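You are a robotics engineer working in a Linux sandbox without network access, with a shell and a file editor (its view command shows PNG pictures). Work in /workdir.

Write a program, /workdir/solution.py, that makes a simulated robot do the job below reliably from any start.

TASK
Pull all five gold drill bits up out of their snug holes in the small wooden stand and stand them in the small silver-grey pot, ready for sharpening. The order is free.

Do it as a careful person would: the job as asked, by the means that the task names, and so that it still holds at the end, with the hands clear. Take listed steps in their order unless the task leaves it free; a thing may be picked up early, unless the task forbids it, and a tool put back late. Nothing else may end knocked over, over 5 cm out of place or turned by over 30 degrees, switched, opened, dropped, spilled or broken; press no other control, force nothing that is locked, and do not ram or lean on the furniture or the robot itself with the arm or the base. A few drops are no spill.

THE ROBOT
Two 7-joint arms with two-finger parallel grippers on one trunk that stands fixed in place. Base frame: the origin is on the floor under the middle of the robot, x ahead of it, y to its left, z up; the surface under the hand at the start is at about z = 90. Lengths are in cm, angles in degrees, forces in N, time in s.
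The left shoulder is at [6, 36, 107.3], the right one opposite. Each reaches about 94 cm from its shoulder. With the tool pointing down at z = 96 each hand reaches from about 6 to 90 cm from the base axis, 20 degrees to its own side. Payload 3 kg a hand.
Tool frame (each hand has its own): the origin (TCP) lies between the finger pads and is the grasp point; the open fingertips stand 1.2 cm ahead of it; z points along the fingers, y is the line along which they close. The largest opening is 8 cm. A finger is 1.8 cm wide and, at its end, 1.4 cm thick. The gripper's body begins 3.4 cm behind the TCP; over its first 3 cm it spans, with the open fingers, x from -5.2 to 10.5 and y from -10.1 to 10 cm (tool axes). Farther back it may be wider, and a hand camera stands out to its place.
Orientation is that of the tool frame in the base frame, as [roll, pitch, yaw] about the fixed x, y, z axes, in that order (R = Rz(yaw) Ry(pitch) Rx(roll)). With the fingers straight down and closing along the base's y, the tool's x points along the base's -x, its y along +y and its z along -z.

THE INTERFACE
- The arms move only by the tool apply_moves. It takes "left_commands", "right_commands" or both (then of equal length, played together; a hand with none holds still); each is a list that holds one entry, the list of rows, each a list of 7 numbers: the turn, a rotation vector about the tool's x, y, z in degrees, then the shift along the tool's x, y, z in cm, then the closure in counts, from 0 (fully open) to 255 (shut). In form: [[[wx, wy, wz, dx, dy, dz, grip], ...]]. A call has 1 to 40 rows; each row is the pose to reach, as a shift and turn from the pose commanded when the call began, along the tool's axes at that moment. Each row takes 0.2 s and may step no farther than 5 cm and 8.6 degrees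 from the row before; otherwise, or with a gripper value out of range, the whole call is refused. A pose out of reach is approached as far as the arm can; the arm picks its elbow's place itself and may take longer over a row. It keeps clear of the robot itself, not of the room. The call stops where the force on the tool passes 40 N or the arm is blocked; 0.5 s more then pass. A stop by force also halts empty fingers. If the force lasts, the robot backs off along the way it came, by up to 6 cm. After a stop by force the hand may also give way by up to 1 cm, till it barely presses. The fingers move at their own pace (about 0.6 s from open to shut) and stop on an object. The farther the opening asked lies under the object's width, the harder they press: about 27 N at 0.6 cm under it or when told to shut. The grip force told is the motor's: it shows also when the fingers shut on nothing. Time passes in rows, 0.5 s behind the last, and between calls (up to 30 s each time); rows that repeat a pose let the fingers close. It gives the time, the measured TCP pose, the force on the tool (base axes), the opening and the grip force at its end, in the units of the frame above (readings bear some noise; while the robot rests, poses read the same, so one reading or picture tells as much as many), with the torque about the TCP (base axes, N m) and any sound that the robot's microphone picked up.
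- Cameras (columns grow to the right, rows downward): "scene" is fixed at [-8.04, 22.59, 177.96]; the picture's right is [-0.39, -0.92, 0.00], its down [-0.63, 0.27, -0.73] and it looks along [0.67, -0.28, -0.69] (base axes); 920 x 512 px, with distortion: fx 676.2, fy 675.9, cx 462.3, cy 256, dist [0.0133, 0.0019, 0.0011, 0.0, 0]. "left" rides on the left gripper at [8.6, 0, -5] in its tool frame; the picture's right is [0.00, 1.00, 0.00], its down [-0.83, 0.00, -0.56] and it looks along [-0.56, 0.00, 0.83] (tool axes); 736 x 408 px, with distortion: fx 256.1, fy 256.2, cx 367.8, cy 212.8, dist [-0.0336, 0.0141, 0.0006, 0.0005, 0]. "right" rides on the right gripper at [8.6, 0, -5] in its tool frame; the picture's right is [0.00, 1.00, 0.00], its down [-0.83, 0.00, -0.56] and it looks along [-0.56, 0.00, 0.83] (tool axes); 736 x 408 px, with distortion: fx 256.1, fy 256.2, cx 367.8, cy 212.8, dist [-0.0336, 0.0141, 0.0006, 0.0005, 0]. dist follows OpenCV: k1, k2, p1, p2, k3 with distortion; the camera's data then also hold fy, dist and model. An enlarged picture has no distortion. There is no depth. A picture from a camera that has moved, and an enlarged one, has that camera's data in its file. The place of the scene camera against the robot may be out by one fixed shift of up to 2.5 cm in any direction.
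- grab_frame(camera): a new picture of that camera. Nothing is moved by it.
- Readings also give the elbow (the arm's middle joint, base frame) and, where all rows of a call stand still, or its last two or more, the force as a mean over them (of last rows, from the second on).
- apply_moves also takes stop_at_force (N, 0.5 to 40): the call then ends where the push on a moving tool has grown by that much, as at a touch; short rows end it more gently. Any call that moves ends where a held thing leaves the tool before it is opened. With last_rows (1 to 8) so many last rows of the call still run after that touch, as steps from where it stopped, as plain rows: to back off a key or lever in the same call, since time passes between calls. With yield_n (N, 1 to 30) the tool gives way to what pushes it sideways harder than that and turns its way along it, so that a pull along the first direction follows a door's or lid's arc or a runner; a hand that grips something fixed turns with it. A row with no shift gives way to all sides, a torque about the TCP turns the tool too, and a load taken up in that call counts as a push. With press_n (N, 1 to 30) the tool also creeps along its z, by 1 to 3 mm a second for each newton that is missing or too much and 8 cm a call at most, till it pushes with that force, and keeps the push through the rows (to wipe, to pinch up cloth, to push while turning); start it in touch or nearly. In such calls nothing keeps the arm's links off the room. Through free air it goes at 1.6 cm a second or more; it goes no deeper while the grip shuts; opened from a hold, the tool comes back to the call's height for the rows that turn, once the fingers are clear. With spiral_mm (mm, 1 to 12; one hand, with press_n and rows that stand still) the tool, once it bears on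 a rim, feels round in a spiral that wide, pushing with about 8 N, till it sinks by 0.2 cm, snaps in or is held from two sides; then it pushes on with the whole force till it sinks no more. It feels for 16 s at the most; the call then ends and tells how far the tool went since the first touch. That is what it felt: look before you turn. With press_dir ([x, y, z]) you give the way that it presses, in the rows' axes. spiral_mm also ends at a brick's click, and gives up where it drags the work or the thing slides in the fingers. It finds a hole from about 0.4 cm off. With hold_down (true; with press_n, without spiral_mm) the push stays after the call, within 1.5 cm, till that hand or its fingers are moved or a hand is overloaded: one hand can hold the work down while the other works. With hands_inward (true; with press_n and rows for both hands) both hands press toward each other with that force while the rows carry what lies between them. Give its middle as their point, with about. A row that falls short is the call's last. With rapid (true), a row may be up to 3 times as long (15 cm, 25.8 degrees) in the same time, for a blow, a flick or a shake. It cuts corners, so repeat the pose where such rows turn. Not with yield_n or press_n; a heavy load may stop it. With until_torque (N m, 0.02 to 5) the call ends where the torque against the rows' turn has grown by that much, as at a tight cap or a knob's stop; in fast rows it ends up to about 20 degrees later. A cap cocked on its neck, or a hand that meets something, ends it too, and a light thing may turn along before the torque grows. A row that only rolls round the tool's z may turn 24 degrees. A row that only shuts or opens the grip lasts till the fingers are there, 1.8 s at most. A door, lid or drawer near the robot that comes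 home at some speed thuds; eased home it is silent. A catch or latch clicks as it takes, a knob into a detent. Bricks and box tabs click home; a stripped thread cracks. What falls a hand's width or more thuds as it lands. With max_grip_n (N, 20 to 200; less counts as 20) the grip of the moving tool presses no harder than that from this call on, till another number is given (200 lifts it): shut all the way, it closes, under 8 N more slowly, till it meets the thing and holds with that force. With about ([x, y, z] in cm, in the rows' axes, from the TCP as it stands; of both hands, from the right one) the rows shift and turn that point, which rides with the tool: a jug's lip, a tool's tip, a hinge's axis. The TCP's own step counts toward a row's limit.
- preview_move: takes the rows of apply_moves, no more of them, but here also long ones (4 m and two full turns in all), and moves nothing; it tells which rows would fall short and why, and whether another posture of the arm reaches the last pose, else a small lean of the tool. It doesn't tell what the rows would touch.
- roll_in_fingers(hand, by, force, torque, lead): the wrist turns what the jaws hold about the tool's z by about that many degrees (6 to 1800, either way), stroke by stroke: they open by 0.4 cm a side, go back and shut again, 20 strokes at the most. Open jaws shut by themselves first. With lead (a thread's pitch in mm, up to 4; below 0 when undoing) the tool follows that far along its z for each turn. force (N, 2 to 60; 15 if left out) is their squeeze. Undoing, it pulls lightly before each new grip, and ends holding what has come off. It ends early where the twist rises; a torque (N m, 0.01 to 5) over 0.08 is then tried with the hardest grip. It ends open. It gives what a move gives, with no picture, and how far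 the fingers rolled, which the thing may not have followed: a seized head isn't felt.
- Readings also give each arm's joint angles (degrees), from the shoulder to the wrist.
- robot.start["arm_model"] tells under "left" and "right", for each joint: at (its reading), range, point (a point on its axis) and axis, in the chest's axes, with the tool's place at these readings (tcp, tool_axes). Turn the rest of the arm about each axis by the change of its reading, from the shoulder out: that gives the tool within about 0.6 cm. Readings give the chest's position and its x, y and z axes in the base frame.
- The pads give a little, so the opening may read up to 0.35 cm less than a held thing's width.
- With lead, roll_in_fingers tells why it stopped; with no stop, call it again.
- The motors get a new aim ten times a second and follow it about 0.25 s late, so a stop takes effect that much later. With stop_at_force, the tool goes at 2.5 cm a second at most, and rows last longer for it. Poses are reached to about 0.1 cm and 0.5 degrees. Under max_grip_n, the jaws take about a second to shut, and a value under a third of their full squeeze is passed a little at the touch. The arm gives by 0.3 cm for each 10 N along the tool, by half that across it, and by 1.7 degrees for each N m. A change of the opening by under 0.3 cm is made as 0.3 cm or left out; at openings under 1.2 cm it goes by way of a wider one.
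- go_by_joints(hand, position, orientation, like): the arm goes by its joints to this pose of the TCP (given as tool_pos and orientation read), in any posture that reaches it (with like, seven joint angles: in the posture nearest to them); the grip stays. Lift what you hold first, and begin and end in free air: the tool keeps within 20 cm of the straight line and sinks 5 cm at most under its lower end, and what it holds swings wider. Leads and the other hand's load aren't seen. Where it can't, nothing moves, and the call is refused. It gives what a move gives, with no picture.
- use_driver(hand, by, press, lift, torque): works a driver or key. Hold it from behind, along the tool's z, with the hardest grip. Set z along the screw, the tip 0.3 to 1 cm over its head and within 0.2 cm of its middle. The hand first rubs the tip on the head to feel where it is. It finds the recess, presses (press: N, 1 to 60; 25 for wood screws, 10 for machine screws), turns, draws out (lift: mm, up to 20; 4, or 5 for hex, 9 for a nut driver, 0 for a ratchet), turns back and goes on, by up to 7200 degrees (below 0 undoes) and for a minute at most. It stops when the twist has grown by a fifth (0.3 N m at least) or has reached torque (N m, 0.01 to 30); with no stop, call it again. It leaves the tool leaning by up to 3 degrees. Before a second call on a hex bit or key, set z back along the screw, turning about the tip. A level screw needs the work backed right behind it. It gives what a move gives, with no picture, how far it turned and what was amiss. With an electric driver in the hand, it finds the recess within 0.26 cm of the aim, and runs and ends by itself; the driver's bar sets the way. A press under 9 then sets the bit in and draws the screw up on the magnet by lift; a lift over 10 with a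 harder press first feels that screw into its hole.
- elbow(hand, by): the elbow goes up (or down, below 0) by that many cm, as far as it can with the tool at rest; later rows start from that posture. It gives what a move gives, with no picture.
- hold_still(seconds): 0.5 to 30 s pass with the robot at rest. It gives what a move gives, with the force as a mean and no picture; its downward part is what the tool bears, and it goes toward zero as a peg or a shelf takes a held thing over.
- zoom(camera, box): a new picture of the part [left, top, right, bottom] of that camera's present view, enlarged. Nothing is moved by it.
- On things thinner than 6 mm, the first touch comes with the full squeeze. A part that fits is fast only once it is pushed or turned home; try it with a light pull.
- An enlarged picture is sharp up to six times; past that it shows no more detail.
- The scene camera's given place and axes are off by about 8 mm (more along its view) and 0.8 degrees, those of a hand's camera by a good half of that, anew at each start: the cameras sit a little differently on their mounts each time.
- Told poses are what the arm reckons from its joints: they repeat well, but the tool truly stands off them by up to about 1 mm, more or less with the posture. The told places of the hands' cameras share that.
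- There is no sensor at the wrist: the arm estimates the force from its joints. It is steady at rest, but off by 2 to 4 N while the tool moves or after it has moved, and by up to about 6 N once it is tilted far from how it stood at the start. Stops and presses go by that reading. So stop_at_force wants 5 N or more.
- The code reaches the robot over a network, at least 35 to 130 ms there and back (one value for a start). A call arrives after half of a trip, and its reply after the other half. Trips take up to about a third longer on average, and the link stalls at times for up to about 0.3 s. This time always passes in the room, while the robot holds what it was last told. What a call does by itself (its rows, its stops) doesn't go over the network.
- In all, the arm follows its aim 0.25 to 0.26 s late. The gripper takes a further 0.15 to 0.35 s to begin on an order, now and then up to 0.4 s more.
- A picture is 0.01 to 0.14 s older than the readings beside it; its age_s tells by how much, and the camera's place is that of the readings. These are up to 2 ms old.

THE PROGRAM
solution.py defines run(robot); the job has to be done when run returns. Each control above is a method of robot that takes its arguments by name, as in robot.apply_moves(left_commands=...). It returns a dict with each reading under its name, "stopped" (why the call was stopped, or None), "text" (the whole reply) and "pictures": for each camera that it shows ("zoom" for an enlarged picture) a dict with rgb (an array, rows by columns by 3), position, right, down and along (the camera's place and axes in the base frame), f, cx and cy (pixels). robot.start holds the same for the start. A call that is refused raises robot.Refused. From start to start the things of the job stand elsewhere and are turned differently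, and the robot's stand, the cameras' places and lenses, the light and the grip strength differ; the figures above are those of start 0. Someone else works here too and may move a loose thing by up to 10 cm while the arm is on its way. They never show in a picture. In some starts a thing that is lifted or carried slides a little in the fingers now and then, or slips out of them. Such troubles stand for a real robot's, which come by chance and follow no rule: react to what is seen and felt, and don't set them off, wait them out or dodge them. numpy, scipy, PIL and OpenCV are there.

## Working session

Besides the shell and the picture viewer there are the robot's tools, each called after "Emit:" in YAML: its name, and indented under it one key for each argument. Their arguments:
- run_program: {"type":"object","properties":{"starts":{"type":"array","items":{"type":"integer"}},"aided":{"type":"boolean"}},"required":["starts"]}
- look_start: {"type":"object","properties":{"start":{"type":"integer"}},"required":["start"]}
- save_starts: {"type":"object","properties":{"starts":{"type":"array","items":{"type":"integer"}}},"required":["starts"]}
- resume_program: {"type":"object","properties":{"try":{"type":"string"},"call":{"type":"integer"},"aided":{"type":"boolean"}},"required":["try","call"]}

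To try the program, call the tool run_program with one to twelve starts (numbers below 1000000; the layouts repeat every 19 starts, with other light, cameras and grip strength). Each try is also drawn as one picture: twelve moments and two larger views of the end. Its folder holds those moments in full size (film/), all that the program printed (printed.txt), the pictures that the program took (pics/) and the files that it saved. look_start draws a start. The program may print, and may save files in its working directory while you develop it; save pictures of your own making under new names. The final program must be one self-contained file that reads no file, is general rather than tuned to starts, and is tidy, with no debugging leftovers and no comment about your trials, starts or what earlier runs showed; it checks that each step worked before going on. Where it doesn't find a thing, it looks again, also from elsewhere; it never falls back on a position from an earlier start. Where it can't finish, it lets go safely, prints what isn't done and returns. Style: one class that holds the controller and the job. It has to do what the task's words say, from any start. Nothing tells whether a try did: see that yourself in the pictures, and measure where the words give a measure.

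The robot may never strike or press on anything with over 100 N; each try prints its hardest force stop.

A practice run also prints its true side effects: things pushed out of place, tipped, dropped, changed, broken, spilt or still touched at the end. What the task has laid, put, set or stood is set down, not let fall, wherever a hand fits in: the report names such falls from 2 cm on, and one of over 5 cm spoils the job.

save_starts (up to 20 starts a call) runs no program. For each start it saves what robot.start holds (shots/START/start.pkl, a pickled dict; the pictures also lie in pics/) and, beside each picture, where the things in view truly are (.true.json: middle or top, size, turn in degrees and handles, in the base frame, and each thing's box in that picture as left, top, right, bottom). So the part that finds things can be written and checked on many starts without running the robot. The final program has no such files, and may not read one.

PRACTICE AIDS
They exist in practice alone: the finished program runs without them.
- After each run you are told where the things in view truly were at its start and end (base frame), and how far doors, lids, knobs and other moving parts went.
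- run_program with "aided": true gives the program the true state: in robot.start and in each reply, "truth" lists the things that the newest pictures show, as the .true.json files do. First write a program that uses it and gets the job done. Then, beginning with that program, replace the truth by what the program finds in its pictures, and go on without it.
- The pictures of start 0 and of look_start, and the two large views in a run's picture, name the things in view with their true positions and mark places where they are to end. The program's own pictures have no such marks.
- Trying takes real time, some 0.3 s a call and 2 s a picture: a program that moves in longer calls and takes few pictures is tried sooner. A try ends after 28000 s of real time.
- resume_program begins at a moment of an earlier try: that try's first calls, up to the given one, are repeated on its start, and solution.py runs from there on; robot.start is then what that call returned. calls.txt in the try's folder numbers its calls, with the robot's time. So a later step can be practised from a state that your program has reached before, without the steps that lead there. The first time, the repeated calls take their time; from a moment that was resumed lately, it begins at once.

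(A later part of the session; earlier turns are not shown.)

```bash
cd /workdir; cat parts/p2.py
```

```text
    # ---------------------------------------------------------------- pictures

    @staticmethod
    def make_view(camera, picture):
        rgb = cv2.GaussianBlur(np.asarray(picture["rgb"], np.float32)[..., :3], (0, 0), 0.8)
        red, green, blue = np.moveaxis(rgb, -1, 0)
        warmth = np.minimum((red - blue) / (red + blue + 12), 1.8 * (green - blue) / (green + blue + 12))
        axes = np.transpose([picture["right"], picture["down"], picture["along"]])
        lens = picture.get("dist")
        return dict(camera=camera, pose=pose_of(Rotation.from_matrix(axes).as_matrix(), picture["position"]),
                    focus=np.array([picture["f"], picture.get("fy", picture["f"])]),
                    centre=np.array([picture["cx"], picture["cy"]]), lens=np.zeros(5) if lens is None else lens,
                    size=np.array(red.shape[::-1]), warmth=warmth, wood=(red - 0.7 * blue) / 400,
                    light=np.log(rgb.mean(-1) + 10))

    def snap(self, camera=None):
        camera = camera or self.hand
        view = self.make_view(camera, self.robot.grab_frame(camera=camera)["pictures"][camera])
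        balls = self.tool_balls()
        view["own"] = np.c_[apply(self.tool(), balls[:, :3]), balls[:, 3]][balls[:, 2] > -3]
        view["sees"] = lambda points, tool=self.tool(): self.in_sight(tool[None], points, balls)[0]
        return view

    def camera_pose(self, view):
        mount = self.mounts[view["camera"]]
        return self.to_bench @ view["pose"] @ pose_of(turn(mount[3:]), mount[:3])

    def project(self, view, points, pose=None):
        """Pixels of points; those behind the camera land far outside the picture."""
        pose = self.camera_pose(view) if pose is None else pose
        local = (points - pose[..., None, :3, 3]) @ pose[..., :3, :3]
        x, y = np.moveaxis(np.clip(local[..., :2] / np.maximum(local[..., 2:], 1e-3), -3, 3), -1, 0)
        k1, k2, p1, p2, k3 = view["lens"]
        r2 = np.minimum(x * x + y * y, 3.5)
        gain = 1 + r2 * (k1 + r2 * (k2 + r2 * k3))
        bent = np.stack([x * gain + 2 * p1 * x * y + p2 * (r2 + 2 * x * x),
                         y * gain + 2 * p2 * x * y + p1 * (r2 + 2 * y * y)], -1)
        return view["centre"] + view["focus"] * bent

    def plan_view(self, view, layer, xs, ys, height, outside):
        """A layer of the picture as seen from above on a level plane, indexed [x, y]."""
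        points = np.stack(np.meshgrid(xs, ys, [height], indexing="ij"), -1)[:, :, 0]
        return sample(layer, self.project(view, points), outside)

    # ---------------------------------------------------------------- finding the stand

    @staticmethod
    def stand_edges(eye):
        """Points on the stand's edges as seen from an eye, and the edges' directions."""
        ring = circle(24)
        points, directions = [], []
        for y in POSTS:
            points.append([0, y, POST_TOP] + POST_RADIUS * ring)
            directions.append(np.cross(UP, ring))
            bearing = np.arctan2(eye[1] - y, eye[0])
            spread = np.arccos(min(1, POST_RADIUS / np.hypot(eye[1] - y, eye[0])))
            for angle in (bearing - spread, bearing + spread):
                foot = np.array([POST_RADIUS * np.cos(angle), y + POST_RADIUS * np.sin(angle), 0])
                points.append(foot + np.linspace(PLANK[5] + 0.6, POST_TOP - 0.4, 6)[:, None] * UP)
                directions.append([UP] * 6)
        corners = PLANK[[[0, 2], [1, 2], [1, 3], [0, 3]]]
        for side, count in enumerate((10, 30, 10, 30)):
            for z in PLANK[4:]:
                start, end = np.r_[corners[side - 4], z], np.r_[corners[side - 3], z]
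                points.append(start + (end - start) * np.linspace(0.08, 0.92, count)[:, None])
                directions.append([unit(end - start)] * count)
        return np.vstack(points), np.vstack(directions)

    def outline(self, view, solids, scale=1):
        """A mask of convex solids, each given by its corners."""
        mask = np.zeros(view["size"][::-1] * scale, np.uint8)
        for solid in solids:
            pixels = np.round((self.project(view, solid) + 0.5) * scale - 0.5).astype(np.int32)
            cv2.fillConvexPoly(mask, cv2.convexHull(pixels), 1)
        return mask

    @staticmethod
    def drum(middle, radius, heights):
        return np.vstack([np.r_[middle, z] + radius * circle(24) for z in heights])

    def find_stand_edges(self, view, reach):
        """Where the stand's outline really runs, searched across the expected outline."""
        points, directions = self.stand_edges(self.camera_pose(view)[:3, 3])
        pixels = self.project(view, points)
        normals = unit(self.project(view, points + 0.01 * directions) - pixels)[:, ::-1] * [1, -1]
        cuts = np.linspace(PLANK[2], PLANK[3], 7)
        solids = [self.drum((0, y), POST_RADIUS, (PLANK[5], POST_TOP)) for y in POSTS]
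        solids += [np.array([[x, y, z] for x in PLANK[:2] for y in pair for z in PLANK[4:]]) for pair in zip(cuts, cuts[1:])]
        body = self.outline(view, solids, 3)
        bits = self.outline(view, [self.drum((0, y), 0.8, (POST_TOP, 104.5)) for y in POSTS[:BIT_COUNT]])

        def inside(offset):
            return sample(body, (pixels + offset * normals + 0.5) * 3 - 0.5) > 0
        normals[inside(1.2) & ~inside(-1.2)] *= -1
        usable = inside(-0.8) & inside(-3) & ~inside(0.8) & ~inside(4) & (sample(bits, pixels + 2 * normals) == 0)
        usable &= ((pixels > reach + 3) & (pixels < view["size"] - reach - 4)).all(1)
        offsets = np.arange(-reach, reach + 0.01, 0.25)
        across = pixels[:, None] + offsets[:, None] * normals[:, None]
        drop = sample(view["wood"], across - normals[:, None]) - sample(view["wood"], across + normals[:, None])
        best = drop.argmax(1)
        usable &= (drop.max(1) > 0.012) & (best > 0) & (best < len(offsets) - 1)
        return points[usable], (pixels + (offsets[best, None] - 0.35) * normals)[usable], normals[usable]

    def set_bench(self, place):
        self.bench_place = np.array(place, float)
        self.to_bench = np.linalg.inv(pose_of(turn(place[3] * UP), place[:3]))

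    def fit_stand(self, views, reaches, with_mounts=True):
        """Fit the bench frame, and how the cameras sit on their mounts, to the stand's outline.

        Returns how many edge points agree in each view.
        """
        cameras = sorted({view["camera"] for view in views}) if with_mounts else []
        slack = np.ravel([[2.0] * 3 + [0.015] * 3 if name == "scene" else [0.5] * 3 + [0.01] * 3 for name in cameras])

        def misses(values):
            self.set_bench(values[:4])
            self.mounts.update(zip(cameras, values[4:].reshape(-1, 6)))
            return [((self.project(view, points) - pixels) * normals).sum(1)
                    for view, (points, pixels, normals) in zip(views, edges)]

        values = np.concatenate([self.bench_place] + [self.mounts[name] for name in cameras])
        for reach in reaches:
            edges = [self.find_stand_edges(view, reach) for view in views]
            values = least_squares(lambda v: np.concatenate(misses(v) + [v[4:] / slack, v[2:3] / 0.005]), values,
                                   loss="soft_l1", f_scale=0.5, x_scale="jac", max_nfev=15).x
            agreeing = [int((abs(miss) < 0.7).sum()) for miss in misses(values)]
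        return agreeing

    def stand_guesses(self, view):
        """Places (x, y, 0, heading) in the base frame where a short strip of wood lies on a dull ground."""
        self.set_bench(np.zeros(4))
        xs, ys = np.arange(0, 130, 0.5), np.arange(-120, 120, 0.5)
        wood = self.plan_view(view, np.clip((view["warmth"] - 0.2) / 0.15, 0, 1), xs, ys, 92.8, 0.3)
        x, y = np.mgrid[-17:17.1:0.5, -17:17.1:0.5]
        headings = np.radians(np.arange(0, 180, 5))
        scores = []
        for heading in headings:
            across, along = abs(x * np.cos(heading) + y * np.sin(heading)), abs(y * np.cos(heading) - x * np.sin(heading))
            core = (across < 1.8) & (along < 10.5)
            ground = (across < 7) & (along < 16) & ((across > 4.5) | (along > 13))
            ends = (across < 2) & (along > 12.5) & (along < 16)
            kernel = core / core.sum() - 0.6 * ground / ground.sum() - 0.4 * ends / ends.sum()
            scores.append(cv2.filter2D(wood, -1, kernel.astype(np.float32)))
        score, turned = np.max(scores, 0), np.argmax(scores, 0)
        guesses = []
        for i, j in peaks(score, 17, 4):
            middle, heading = np.array([xs[i], ys[j], 0]), headings[turned[i, j]]
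            heading += np.pi * (middle @ turn(heading * UP)[:, 0] < 0)
            if score[i, j] > 0.4:
                guesses.append(np.r_[middle - POSTS.mean() * turn(heading * UP)[:, 1], heading])
        return guesses

    def contrast_along(self, view, layer, starts, ends, diameter):
        """By how much a rod along each line stands out from its left and its right in a layer of the picture."""
        points = np.linspace(starts, ends, 16, axis=-2)
        aside = unit(np.cross(points - self.camera_pose(view)[:3, 3], (ends - starts)[..., None, :]))
        within, beside = (np.array([sample(view[layer], self.project(view, points + k * aside)) for k in (-offset, offset)])
                          for offset in (0.2 * diameter, diameter / 2 + 0.45))
        return within.mean(0) - beside

    def post_scores(self, view):
        """How plainly gold shows over each post, from 0 to 1."""
        feet = np.outer(POSTS, [0, 1, 0]) + PLANK[5] * UP
        contrast = self.contrast_along(view, "warmth", feet + 6.5 * UP, feet + np.outer(bit_length(BORES) - 0.3, UP), 0.7)
        return np.clip(contrast.mean(0) / 0.2, 0, 1).mean(-1)

    def stand_contrast(self, view):
        """Near 1 where the whole stand shows as wood and the bench round it does not."""
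        posts = np.outer(POSTS, [0, 1, 0])
        body = self.outline(view, [self.drum(post[:2], POST_RADIUS, (BENCH_TOP, POST_TOP)) for post in posts])
        near, far = (self.outline(view, [np.vstack([self.drum(post[:2], r, (BENCH_TOP, POST_TOP)) for post in posts])])
                     for r in (3.0, 5.5))
        wood = view["warmth"] > 0.25
        shown = (sample(wood, self.project(view, posts + 93.5 * UP)) > 0).mean()
        return shown * max(0, wood[body > 0].sum() / (body.sum() + 1) - 2 * wood[far > near].sum() / ((far > near).sum() + 1))

    def spot_stand(self, views):
        """Set the bench frame from the one view that shows the stand best. Returns whether any does."""
        best, place, found = 15, self.bench_place, False
        for view in views:
            for guess in self.stand_guesses(view):
                self.set_bench(guess)
                agreeing = self.fit_stand([view], (10, 6, 4, 3), with_mounts=False)[0]
                gold = np.sort(self.post_scores(view))[-BIT_COUNT:].mean()
                wooden = self.stand_contrast(view)
                quality = agreeing * wooden * (0.3 + gold)
                if quality > best:
                    best, place, found = quality, self.bench_place, True
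        self.trace("spot", best)
        self.set_bench(place)
        return found

    # ---------------------------------------------------------------- finding the pot

    @staticmethod
    def rim(middle, count=12):
        return np.r_[middle, RIM_HEIGHT + 0.1] + RIM_RADIUS * circle(count)

    @staticmethod
    def rim_score(inner, rim, outer):
        return 0.6 * np.clip((rim - inner) / 0.25, -1, 1) + 0.4 * np.clip((rim - outer) / 0.15, -0.5, 1)

    def pot_guesses(self, view, low=(-56, -48), high=(19, 48)):
        """Places, with scores, where a bright grey ring of the rim's size shows at the rim's height."""
        cell, pad = 0.16, 24
        xs, ys = (np.arange(a - pad * cell, b + pad * cell, cell) for a, b in zip(low, high))
        light = self.plan_view(view, view["light"], xs, ys, RIM_HEIGHT, np.nan)
        grey = np.nan_to_num(self.plan_view(view, view["warmth"], xs, ys, RIM_HEIGHT, np.nan), nan=1) < 0.22

        def at(plan, offset):
            i, j = pad + np.round(offset[:2] / cell).astype(int)
            return plan[i:i + len(xs) - 2 * pad, j:j + len(ys) - 2 * pad]
        score = 0
        for way in circle(28):
            ring = (at(light, way * (RIM_RADIUS + k)) for k in (-0.5, 0, 0.5))
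            score = score + np.nan_to_num(self.rim_score(*ring)) * at(grey, way * RIM_RADIUS) / 28
        return [(score[i, j], np.array([xs[i + pad], ys[j + pad]])) for i, j in peaks(score, 15, 3)]

    def fit_pot(self, views, guess):
        """The rim's middle fitted to the views, and the share of the rim that agrees with it."""
        ways = circle(60)
        for reach in (0.5, 0.3, 0.2):
            found = []
            for view in views:
                across = np.r_[guess, RIM_HEIGHT] + ways[:, None] * (RIM_RADIUS + np.linspace(-reach, reach, 31))[:, None]
                inner, rim, outer = (sample(view["light"], self.project(view, across + k * ways[:, None]), np.nan)
                                     for k in (-0.3, 0, 0.3))
                ridge = np.nan_to_num(2 * rim - inner - outer)
                points = across[np.arange(len(ways)), ridge.argmax(1)]
                found.append(points[(ridge.max(1) > 0.12) & (sample(view["warmth"], self.project(view, points)) < 0.22), :2])
            found = np.vstack(found)
            if len(found) < 8:
                return guess, 0
            fit = least_squares(lambda m: np.linalg.norm(found - m, axis=1) - RIM_RADIUS, guess, loss="cauchy", f_scale=0.06)
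            guess = fit.x
        return guess, (abs(fit.fun) < 0.11).sum() / len(ways) / len(views)

    def shows_rim(self, view, middle):
        """Whether a rim at that place would be seen from above and mostly unhidden."""
        rim = self.rim(middle, 36)
        return unit(self.camera_pose(view)[:3, 3] - rim.mean(0))[2] > 0.5 and view["sees"](rim).mean() > 0.5

    def rim_match(self, view, guess):
        """The rim's middle fitted near a guess, and how well the part that is in sight looks like the rim."""
        middle, share = self.fit_pot([view], guess)
        seen = view["sees"](self.rim(middle, 36))
        if seen.mean() < 0.35:
            return middle, 0
        inner, rim, outer = (self.project(view, np.r_[middle, RIM_HEIGHT] + circle(36)[seen] * (RIM_RADIUS + k))
                             for k in (-0.45, 0, 0.45))
        score = self.rim_score(*(sample(view["light"], pixels) for pixels in (inner, rim, outer)))
        return middle, (score * (sample(view["warmth"], rim) < 0.22)).mean() + 0.5 * min(1, share / seen.mean())

    def pot_in(self, view, near):
        """The pot's place, if this view of the working hand shows its rim near the given place."""
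        fits = [self.rim_match(view, guess) for guess in (near, self.pot_guesses(view, near - 5, near + 5)[0][1])]
        self.trace("pot_in", near, *fits[0], *fits[1])
        fits = [(middle, match) for middle, match in fits if match > (0.52 if np.linalg.norm(middle - near) < 0.8 else 0.72)]
        return max(fits, key=lambda fit: fit[1])[0] if fits else None

    # ---------------------------------------------------------------- finding bits

    def streak_guesses(self, view, bit):
        """Scores and ends of gold streaks, as long as the bit's fluted part, that seem to lie on the bench."""
        cell, half = 0.25, (1 - SHANK) * bit["length"] / 2
        xs, ys = np.arange(-55, 21, cell), np.arange(-55, 55, cell)
        solids = [self.drum((0, y), POST_RADIUS + 0.3, (BENCH_TOP, POST_TOP + 0.2)) for y in POSTS]
        solids += [np.array([[x, y + k, z] for x in (-2.8, 2.8) for k in (-2.3, 2.3) for z in (BENCH_TOP, 91)]) for y in POSTS]
        known = (self.outline(view, solids) > 0) | self.discs(view, view["own"])
        for other in self.bits:
            if other["where"] in ("stand", "pot"):
                known |= self.discs(view, np.c_[np.linspace(*other["ends"], 20), np.ones(20)])
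        warmth = self.plan_view(view, np.where(known, np.nan, view["warmth"].clip(0, 0.6)), xs, ys, BENCH_TOP + 0.4, np.nan)
        valid = np.isfinite(warmth).astype(np.float32)
        x, y = np.mgrid[-5:5.01:cell, -5:5.01:cell]
        ways = circle(36)[:18]
        scores = []
        for way in ways:
            along, across = x * way[0] + y * way[1], y * way[0] - x * way[1]
            bands = [np.float32((abs(along) < half) & (abs(across - k) < 0.25)) for k in (0, -1.1, 1.1)]
            sums = [[cv2.filter2D(layer, -1, band / band.sum()) for layer in (np.nan_to_num(warmth), valid)] for band in bands]
            middle, left, right = (total / np.maximum(share, 0.05) for total, share in sums)
            scores.append((middle - np.maximum(left, right)) * sums[0][1] * np.clip(sums[1][1] + sums[2][1] - 0.2, 0, 1))
        score, turned = np.max(scores, 0), np.argmax(scores, 0)
        return [(score[i, j], [xs[i], ys[j], BENCH_TOP + 0.4] + np.outer([-half, half], ways[turned[i, j]]))
                for i, j in peaks(score, 21, 3) if score[i, j] > 0.1]

    def fit_loose(self, views, bit, streak):
        """Foot and tip of a loose bit that the first view shows as that streak, and how much of its gold shows."""
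        length, diameter = bit["length"], bit["diameter"]

        def ends_of(flutes):
            axes = unit(flutes[:, 1] - flutes[:, 0])
            return flutes.mean(1)[:, None] + np.array([[-1 - SHANK], [1 - SHANK]]) / 2 * length * axes[:, None]

        def shown(view, layer, ends, first, last, scale):
            starts, stops = (ends[:, 0] + share * (ends[:, 1] - ends[:, 0]) for share in (first, last))
            return np.tanh(self.contrast_along(view, layer, starts, stops, diameter) / scale).min(0).clip(-0.2, 1).mean(-1)

        def worth(ends):
            total = sum(shown(view, "warmth", ends, SHANK, 1, 0.35) + 0.4 * shown(view, "light", ends, 0, SHANK, -0.5)
                        - 0.1 * shown(view, "warmth", ends, 1, 1.1, 0.35)
                        - 0.1 * shown(view, "warmth", ends, SHANK - 0.1, SHANK, 0.35) for view in views)
            floating = self.distance(ends, self.room_map) - diameter / 2
            return total / len(views) - 0.1 * abs(floating).min(1) - 0.3 * np.maximum(-floating - 0.2, 0).sum(1)

        rays = self.camera_pose(views[0])[:3, 3] - streak
        heights = np.mgrid[0:11:0.4, 0:11:0.4].reshape(2, -1, 1).swapaxes(0, 1)
        flutes = streak + heights * rays / rays[:, 2:]
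        flutes = np.vstack([flutes, flutes[:, ::-1]])
        for spread in np.geomspace(0.7, 0.05, 10):
            best = np.repeat(flutes[np.argsort(-worth(ends_of(flutes)))[:40]], 20, 0)
            noise = 0.6 * self.random.normal(size=best.shape)
            noise += 2 * self.random.normal(size=(len(best), 1, 1)) * unit(best[:, 1:] - best[:, :1])
            flutes = best + spread * noise * (np.arange(len(best)) % 20 > 0)[:, None, None]
            flutes[1::20] = flutes[1::20, ::-1].copy()
        ends = ends_of(flutes)[[worth(ends_of(flutes)).argmax()]]
        gold = np.sort([shown(view, "warmth", ends, SHANK, 1, 0.2)[0] for view in views])
        self.trace("loose", ends.ravel(), gold, [shown(view, "light", ends, 0, SHANK, -0.5)[0] for view in views], worth(ends))
        return ends[0], gold[-2]

    def discs(self, view, balls):
        """A mask of balls (x, y, z, radius)."""
        pose = self.camera_pose(view)
        depth = (balls[:, :3] - pose[:3, 3]) @ pose[:3, 2]
        balls, depth = balls[depth > 2], depth[depth > 2]
        mask = np.zeros(view["size"][::-1], np.uint8)
        for (x, y), size in zip(self.project(view, balls[:, :3]), 1.1 * view["focus"][0] * balls[:, 3] / depth):
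            cv2.circle(mask, (int(x), int(y)), int(size) + 1, 1, -1)
        return mask > 0

    def gold_evidence(self, view):
        """Above zero where gold shows that nothing known accounts for, below zero where there is none."""
        evidence = np.clip((view["warmth"] - 0.15) / 0.2, 0, 1) - 0.45
        skin = np.argwhere(abs(self.fixed_map[45:127, 60:170, 21:46] + 0.3) < 0.55) + MAP_ORIGIN + [45, 60, 21]
        known = [skin] + [np.linspace(*bit["ends"], 20) for bit in self.bits if bit["where"] == "stand"]
        known = np.vstack(known + [[[x, y, 90.4] for x in np.arange(-2, 2.1) for y in np.arange(-7.5, 14)]])
        evidence[self.discs(view, np.c_[known, np.full(len(known), 0.85)]) & (evidence > 0)] = 0
        evidence[self.discs(view, view["own"])] = 0
        return cv2.GaussianBlur(evidence, (0, 0), 1.8)

    def flute_samples(self, view, bit, feet, axes):
        """Pixels along the gold part of a bit that stands in the pot in each given way, and the area each stands for."""
        points = feet[:, None] + axes[:, None] * bit["length"] * np.linspace(0.45, 0.97, 10)[:, None]
        pixels = self.project(view, points)
        sight = self.camera_pose(view)[:3, 3] - points
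        mouth = points + sight * (RIM_HEIGHT - points[..., 2:]) / sight[..., 2:]
        shown = (points[..., 2] > RIM_HEIGHT) | (np.linalg.norm(mouth[..., :2] - self.pot, axis=-1) < MOUTH_RADIUS - 0.1)
        shown &= ((pixels > 0) & (pixels < view["size"] - 1)).all(-1)
        spacing = np.linalg.norm(np.gradient(pixels, axis=1), axis=-1) * np.linalg.norm(sight, axis=-1) / view["focus"][0]
        column, row = np.moveaxis(np.round(pixels * shown[..., None]).astype(int), -1, 0)
        return row, column, shown * (spacing + 0.08) * bit["diameter"]

    def fit_potted(self, views):
        """Work out how the bits stand in the pot. Returns those that do not show there."""
        bits = sorted(self.bits_in("pot"), key=lambda bit: -bit["length"])
        layers = [self.gold_evidence(view) for view in views]
        grid = np.mgrid[-2.4:2.5:0.3, -2.4:2.5:0.3].reshape(2, -1).T
        options = []
        for bit in bits:
            low, high = (grid[np.linalg.norm(grid, axis=1) < r - bit["diameter"] / 2 + 0.15] for r in (FLOOR_RADIUS, MOUTH_RADIUS))
            low, high = np.repeat(low, len(high), 0), np.tile(high, (len(low), 1))
            feet = np.vstack([bit["ends"][0], np.c_[self.pot + low, np.full(len(low), POT_FLOOR)]])
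            axes = unit(np.vstack([bit["ends"][1] - bit["ends"][0], np.c_[high - low, np.full(len(low), RIM_HEIGHT - POT_FLOOR)]]))
            slack = (FLOOR_RADIUS + MOUTH_RADIUS - bit["diameter"]) - np.linalg.norm(low, axis=1) - np.linalg.norm(high, axis=1)
            lean = np.linalg.norm(high - low, axis=1)
            likely = np.r_[0.3, -0.12 * np.minimum(np.maximum(slack, 0), lean)]
            options.append((feet, axes, likely, [self.flute_samples(view, bit, feet, axes) for view in views]))

        def ends_of(k, choice):
            return options[k][0][choice] + np.outer([0, bits[k]["length"]], options[k][1][choice])

        def scores(k, chosen):
            feet, axes, total, samples = options[k]
            others = [(ends_of(j, choice), bits[j]["diameter"] / 2) for j, choice in chosen.items() if j != k]
            taken = [np.c_[np.linspace(0.6 * ends[0] + 0.4 * ends[1], ends[1], 24), np.full(24, r)] for ends, r in others]
            for view, layer, (row, column, area) in zip(views, layers, samples):
                if taken:
                    layer = np.where(self.discs(view, np.vstack(taken)), np.minimum(layer, 0.05), layer)
                total = total + (layer[row, column] * area).sum(1) / len(views)
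            for ends, r in others:
                normal = unit(np.cross(axes, ends[1] - ends[0]) + 1e-6)
                close = np.linalg.norm(feet - ends[0], axis=1) + np.linalg.norm(axes - unit(ends[1] - ends[0]), axis=1) * 4
                apart = np.maximum(abs(((feet - ends[0]) * normal).sum(1)), np.minimum(close, 1) * (close > 0))
                total = total - 0.8 * np.maximum(r + bits[k]["diameter"] / 2 - 0.2 - apart, 0)
            return total

        best = None
        for trial in range(4):
            chosen = {k: 0 for k in range(len(bits))} if trial == 0 else {}
            order = self.random.permutation(len(bits)) if trial > 1 else range(len(bits))
            for k in [*order] * 3:
                chosen[k] = scores(k, chosen).argmax()
            worth = sum(scores(k, {j: chosen[j] for j in range(k)})[chosen[k]] for k in chosen)
            if not best or worth > best[0]:
                best = worth, chosen
        support = []
        for k, choice in sorted(best[1].items()):
            bits[k]["ends"] = ends_of(k, choice)
            shown = [(layer[row[choice], column[choice]], area[choice]) for layer, (row, column, area) in zip(layers, options[k][3])]
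            support.append(0.45 + sum(value @ area for value, area in shown) / (sum(area.sum() for _, area in shown) + 0.1))
        self.trace("potted", np.array(support), np.array([bit["ends"].mean(0)[:2] for bit in bits]).ravel())
        return [bit for bit, share in zip(bits, support) if share < 0.55]

    def trace(self, *a):
        if getattr(self, 'verbose', 0): print(*[np.round(x, 2) if not isinstance(x, str) else x for x in a])
```

```bash
cd /workdir; cat parts/p3.py; cat build.sh devtail.py
```

```text
    # ---------------------------------------------------------------- moving

    def call(self, control, **arguments):
        """Use one of the robot's controls. Returns why it was stopped, if it was."""
        try:
            reply = getattr(self.robot, control)(**arguments)
        except self.robot.Refused as refusal:
            raise Trouble(f"{control} was refused: {refusal}")
        self.reading.update(reply)
        if self.held:
            self.check_hold(self.held)
        return reply["stopped"]

    def holds(self, bit):
        return -0.38 < self.opening() - bit["diameter"] < 0.25

    def check_hold(self, bit):
        """Notice a bit that has left the fingers, or has slid to their ends, where the pads sink in deeper."""
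        foot, tip = bit["in_hand"]
        if not self.holds(bit):
            self.held = None
            bit.update(where="lost", last_seen=apply(self.tool(), bit["in_hand"]).mean(0))
            raise Slip("a bit slipped out of the fingers")
        if self.opening() < bit["gripped_at"] - 0.07:
            axis = unit(foot - tip)
            bit.update(in_hand=bit["in_hand"] + max(0.6 - tip @ axis, 0) * axis, gripped_at=0)
            self.trace("slid", self.opening())

    def play(self, rows, **options):
        rows = [[*map(float, row), self.grip[self.hand]] for row in rows]
        return self.call("apply_moves", **{self.hand + "_commands": [rows]}, **options)

    def glide(self, goal, pace=1.5, **options):
        """Move the tool along a straight line, by about pace cm a row."""
        step = np.linalg.inv(self.tool()) @ goal
        row = np.r_[Rotation.from_matrix(step[:3, :3]).as_rotvec(degrees=True), step[:3, 3]]
        count = int(np.clip(max(np.linalg.norm(row[:3]) / 4, np.linalg.norm(row[3:]) / pace) + 1, 1, 40))
        return self.play(np.linspace(0 * row, row, count + 1)[1:], **options)

    def set_opening(self, opening):
        self.held = None
        self.grip[self.hand] = int(round(255 * (1 - opening / 8)))
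        self.play(np.zeros((3, 6)))

    def opening(self):
        return self.reading[self.hand + "_width"]

    def find_route(self, goal, margin):
        """Postures that lead to the goal with room to spare, from a lazily checked random roadmap."""
        start, balls = self.joints(), self.tool_balls()
        ends = np.array([start, goal])
        end_room = np.minimum(self.room(ends, balls), margin)

        def spare(postures):
            wanted = (end_room - 0.3 + 0.12 * cdist(postures * LEVERS, ends * LEVERS)).min(1)
            return self.room(postures, balls) - np.minimum(wanted, margin)

        def free(a, b):
            return spare(np.linspace(a, b, int(np.linalg.norm((a - b) * LEVERS)) + 3)).min() > 0

        if free(start, goal):
            return [goal]
        low, high = self.arms[self.hand]["limits"].T + [[0.2], [-0.2]]
        for count, spread in ((300, 0.3), (600, 0.6), (1200, 1.0)):
            nodes = start + np.clip(self.random.uniform(-0.3, 1.3, (count, 1)), 0, 1) * (goal - start)
            nodes += self.random.normal(0, spread, (count, 7)) * self.random.uniform(0.1, 1, (count, 1))
            raised = shifted(self.chain(nodes[::2])[1], self.random.uniform(0, 15, (count // 2, 1)) * UP)
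            nodes[::2] = self.solve(nodes[::2], raised, 6)[0]
            nodes = np.clip(nodes, low, high)
            nodes = np.vstack([ends, nodes[(spare(nodes) > 0.3) & (self.chain(nodes)[1][:, 2, 2] < 0.3)]])
            lengths = cdist(nodes * LEVERS, nodes * LEVERS) ** 1.3 + 15
            checked = set()
            for _ in range(count):
                total, before = dijkstra(lengths, indices=1, return_predecessors=True)
                if not np.isfinite(total[0]):
                    break
                path = [0]
                while path[-1] != 1:
                    path.append(before[path[-1]])
                for a, b in zip(path, path[1:]):
                    if (a, b) not in checked and not free(nodes[a], nodes[b]):
                        lengths[a, b] = lengths[b, a] = np.inf
                        break
                    checked.add((a, b))
                else:
                    return self.shorten(nodes[path], free)
        return None

    @staticmethod
    def shorten(path, free):
        route, at = [], 0
        while at < len(path) - 1:
            at = next(k for k in range(len(path) - 1, at, -1) if k == at + 1 or free(path[at], path[k]))
            route.append(path[at])
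        return route

    def travel(self, goal, margin=3.0):
        """Take the arm to a posture, round whatever is in the way."""
        route = self.find_route(goal, margin) or self.find_route(goal, margin / 2)
        if not route:
            raise Trouble("there is no free way for the arm")
        for start, end in zip([self.joints()] + route, route):
            for posture in np.linspace(start, end, int(abs((end - start) * LEVERS).max() / 40) + 2)[1:]:
                pose = np.linalg.inv(self.to_bench) @ self.chain(posture)[1][0]
                stopped = self.call(
                    "go_by_joints", hand=self.hand, position=pose[:3, 3].tolist(), like=np.degrees(posture).tolist(),
                    orientation=Rotation.from_matrix(pose[:3, :3]).as_euler("xyz", degrees=True).tolist())
                if stopped:
                    raise Trouble(f"the arm was stopped on its way: {stopped}")

    # ---------------------------------------------------------------- choosing poses

    @staticmethod
    def crowding(room, margin):
        return 3 * np.maximum(1 - room / margin, 0) ** 2 + 25 * np.maximum(margin / 5 - room, 0)

    def hand_cost(self, tops, ends, balls, margin):
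        """How close the hand comes to the room and to loose things on the straight way from top to end."""
        tools = np.stack([ends + share * (tops - ends) for share in (0, 0.1, 0.25, 0.5, 0.75, 1)], 1)
        room = self.ball_room(tools, balls, self.room_map).min(1)
        gap = self.ball_room(tools[:, :3], balls).min(1)
        return self.crowding(room, margin) + 3 * np.clip(0.3 - gap, 0, 2) + 0.4 * np.clip(1.2 - gap, 0, 1)

    def arm_cost(self, seeds, tops, ends, near, margin, rounds):
        """Postures for the tops, and how awkward the arm is on the way from there to the ends."""
        postures, arrived = self.solve(seeds, tops, rounds)
        low, high = self.arms[self.hand]["limits"].T
        moving, room, play = postures, FAR, np.pi
        for share in (0, 1 / 3, 2 / 3, 1):
            if share:
                moving, followed = self.solve(moving, tops + share * (ends - tops), 4)
                arrived &= followed
            room = np.minimum(room, self.arm_room(*self.chain(moving)))
            play = np.minimum(play, np.minimum(moving - low, high - moving).min(1))
        cost = self.crowding(room, margin) + 5 * np.maximum(0.42 - play, 0) + 1000 * ~arrived
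        cost += 2 * np.maximum(abs(moving - postures).max(1) - 0.6, 0)
        return postures, cost + 0.012 * np.linalg.norm((postures - near) * LEVERS, axis=1)

    def choose(self, strokes, choices, jitter, balls, near=None, margin=3.0):
        """The best straight stroke of the tool, with a posture for its top.

        strokes turns rows of free parameters into top poses, end poses and costs of its own;
        the given choices of those are sifted and the best of them are improved by random jitter.
        """
        near = self.joints() if near is None else near
        tops, ends, cost = strokes(choices)
        choices = choices[np.argsort(cost + self.hand_cost(tops, ends, balls, margin))[:max(200, len(choices) // 8)]]
        choices = np.repeat(choices, 2, 0)
        seeds = near + self.random.normal(0, 0.7, (len(choices), 7)) * (np.arange(len(choices)) % 2)[:, None]
        for step in range(9):
            tops, ends, cost = strokes(choices)
            postures, arm = self.arm_cost(seeds, tops, ends, near, margin, 8 if step else 25)
            cost = cost + arm + self.hand_cost(tops, ends, balls, margin)
            best = np.argsort(cost)[:25]
            plan = dict(top=tops[best[0]], end=ends[best[0]], posture=postures[best[0]], cost=cost[best[0]],
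                        choice=choices[best[0]])
            if step >= 2 and not 2.5 < plan["cost"] < 40:
                break
            noise = np.tile(np.r_[0, 0.2, 0.3, 0.5, 0.5, 0.7, 1, 1], len(best))[:, None]
            choices = np.repeat(choices[best], 8, 0) + noise * jitter * self.random.normal(size=(len(noise), len(jitter)))
            seeds = np.repeat(postures[best], 8, 0) + noise * self.random.normal(0, 0.2, (len(noise), 7))
        return plan

    def in_sight(self, tools, points, balls):
        """Which of the points the hand's camera sees from each of the tool poses."""
        view = self.first_views[self.hand]
        cameras = tools @ self.arms[self.hand]["camera"]
        pixels = self.project(view, points, cameras)
        seen = ((pixels > 12) & (pixels < view["size"] - 12)).all(-1)
        eye = self.arms[self.hand]["camera"][:3, 3]
        rays = unit(apply(np.linalg.inv(tools), points) - eye)
        for ball in balls[balls[:, 2] > -3]:
            away = np.linalg.norm(ball[:3] - eye)
            seen &= rays @ (ball[:3] - eye) < np.sqrt(away ** 2 - ball[3] ** 2)
        lines = np.linspace(points + 0 * cameras[:, None, :3, 3], cameras[:, None, :3, 3] + 0 * points, 18)[1:-2]
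        return seen & (self.distance(lines, self.room_map).min(0) > 0.2)

    def look_at(self, points, span, unlike=(), side=None, margin=3.0):
        """Bring the hand's camera to where it sees most of the points, from within a span of distances.

        It looks from above, or from the given side, and otherwise than in the given views.
        """
        camera, balls = self.arms[self.hand]["camera"], self.tool_balls()
        earlier = np.array([self.camera_pose(view) for view in unlike]).reshape(-1, 4, 4)

        def strokes(choices):
            heading, lean, aim, away = choices[:, :1], choices[:, 1:3], choices[:, 3:5], np.clip(choices[:, 5:], *span)
            axes = turn(np.c_[lean, 0 * heading]) @ turn(heading * UP) @ np.diag([-1, 1, -1])
            sight = unit(np.c_[aim, np.ones(len(aim))]) * away @ camera[:3, :3].T + camera[:3, 3]
            tools = pose_of(axes, points.mean(0) - np.einsum("nij,nj->ni", axes, sight))
            cost = 6 * (1 - self.in_sight(tools, points, balls).mean(1)) + 0.5 * np.linalg.norm(lean, axis=1)
            cameras = tools @ camera
            bearing = unit(cameras[:, :3, 3] - points.mean(0))
            cost += 4 * (np.maximum(0.85 - bearing[:, 2], 0) if side is None else np.linalg.norm(bearing - side, axis=1))
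            cost += 2.0 * (self.ball_room(tools, balls) < margin)
            if self.held:
                foot, tip = self.held["in_hand"]
                cost += 1.5 * np.arccos(np.clip(axes[:, 2] @ unit(tip - foot), -1, 1))
            for pose in earlier:
                turned = Rotation.from_matrix(cameras[:, :3, :3] @ pose[:3, :3].T).magnitude()
                parallax = np.linalg.norm(bearing - unit(pose[:3, 3] - points.mean(0)), axis=1)
                cost += 1.5 * np.maximum(1 - turned / 0.9, 0) + 2.5 * np.maximum(1 - parallax / 0.45, 0)
            return tools, tools, cost

        choices = self.random.uniform([-np.pi, -0.8, -0.8, -0.5, -0.45, span[0]],
                                      [np.pi, 0.8, 0.8, 0.5, 0.25, span[1]], (1500, 6))
        plan = self.choose(strokes, choices, np.array([0.2, 0.1, 0.1, 0.08, 0.08, 2]), balls, margin=margin)
        self.trace("look", plan["cost"], plan["top"][:3, 3])
        if plan["cost"] > 25:
            raise Trouble("the camera can't be brought to a view of the place")
        self.travel(plan["posture"], margin)
        return self.snap()

cd /workdir; cat parts/p*.py > solution.py; if [ "$1" != final ]; then cat devtail.py >> solution.py; fi; python -m py_compile solution.py


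import pickle as _pk, time as _tm, traceback as _tb
class _Proxy:
    def __init__(s, r): s.r = r; s.start = r.start; s.Refused = r.Refused; s.log = [("start", {}, r.start)]
    def __getattr__(s, n):
        def f(**k):
            try: o = getattr(s.r, n)(**k)
            except s.r.Refused as e:
                s.log.append((n, k, str(e))); raise
            s.log.append((n, k, o))
            if o.get("stopped") and "stop_at_force" not in k: print(len(s.log) - 1, "STOP", n, o["stopped"], file=_F)
            return o
        return f
def _fmt(x):
    try: return x if isinstance(x, str) else np.round(np.asarray(x, float), 2)
    except Exception: return str(x)
def run(robot):
    global _F
    _F = open("trace.txt", "w"); p = _Proxy(robot); np.set_printoptions(precision=2, suppress=True, linewidth=200)
    BitMover.trace = lambda s, *a: print(len(p.log) - 1, "%.0f" % s.reading["time"], *map(_fmt, a), file=_F, flush=True)
    b = BitMover(p)
    try: b.run()
    except Exception:
        t = _tb.format_exc(); print(t, file=_F); print("CRASH", " | ".join(l.strip() for l in t.splitlines()[-4:])[-300:])
    finally:
        print("t=%.0f cpu=%.0f calls=%d" % (b.reading["time"], _tm.process_time(), len(p.log)))
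        _pk.dump(dict(log=p.log, to_bench=b.to_bench, mounts=b.mounts, hand=b.hand), open("log.pkl", "wb")); _F.close()
```

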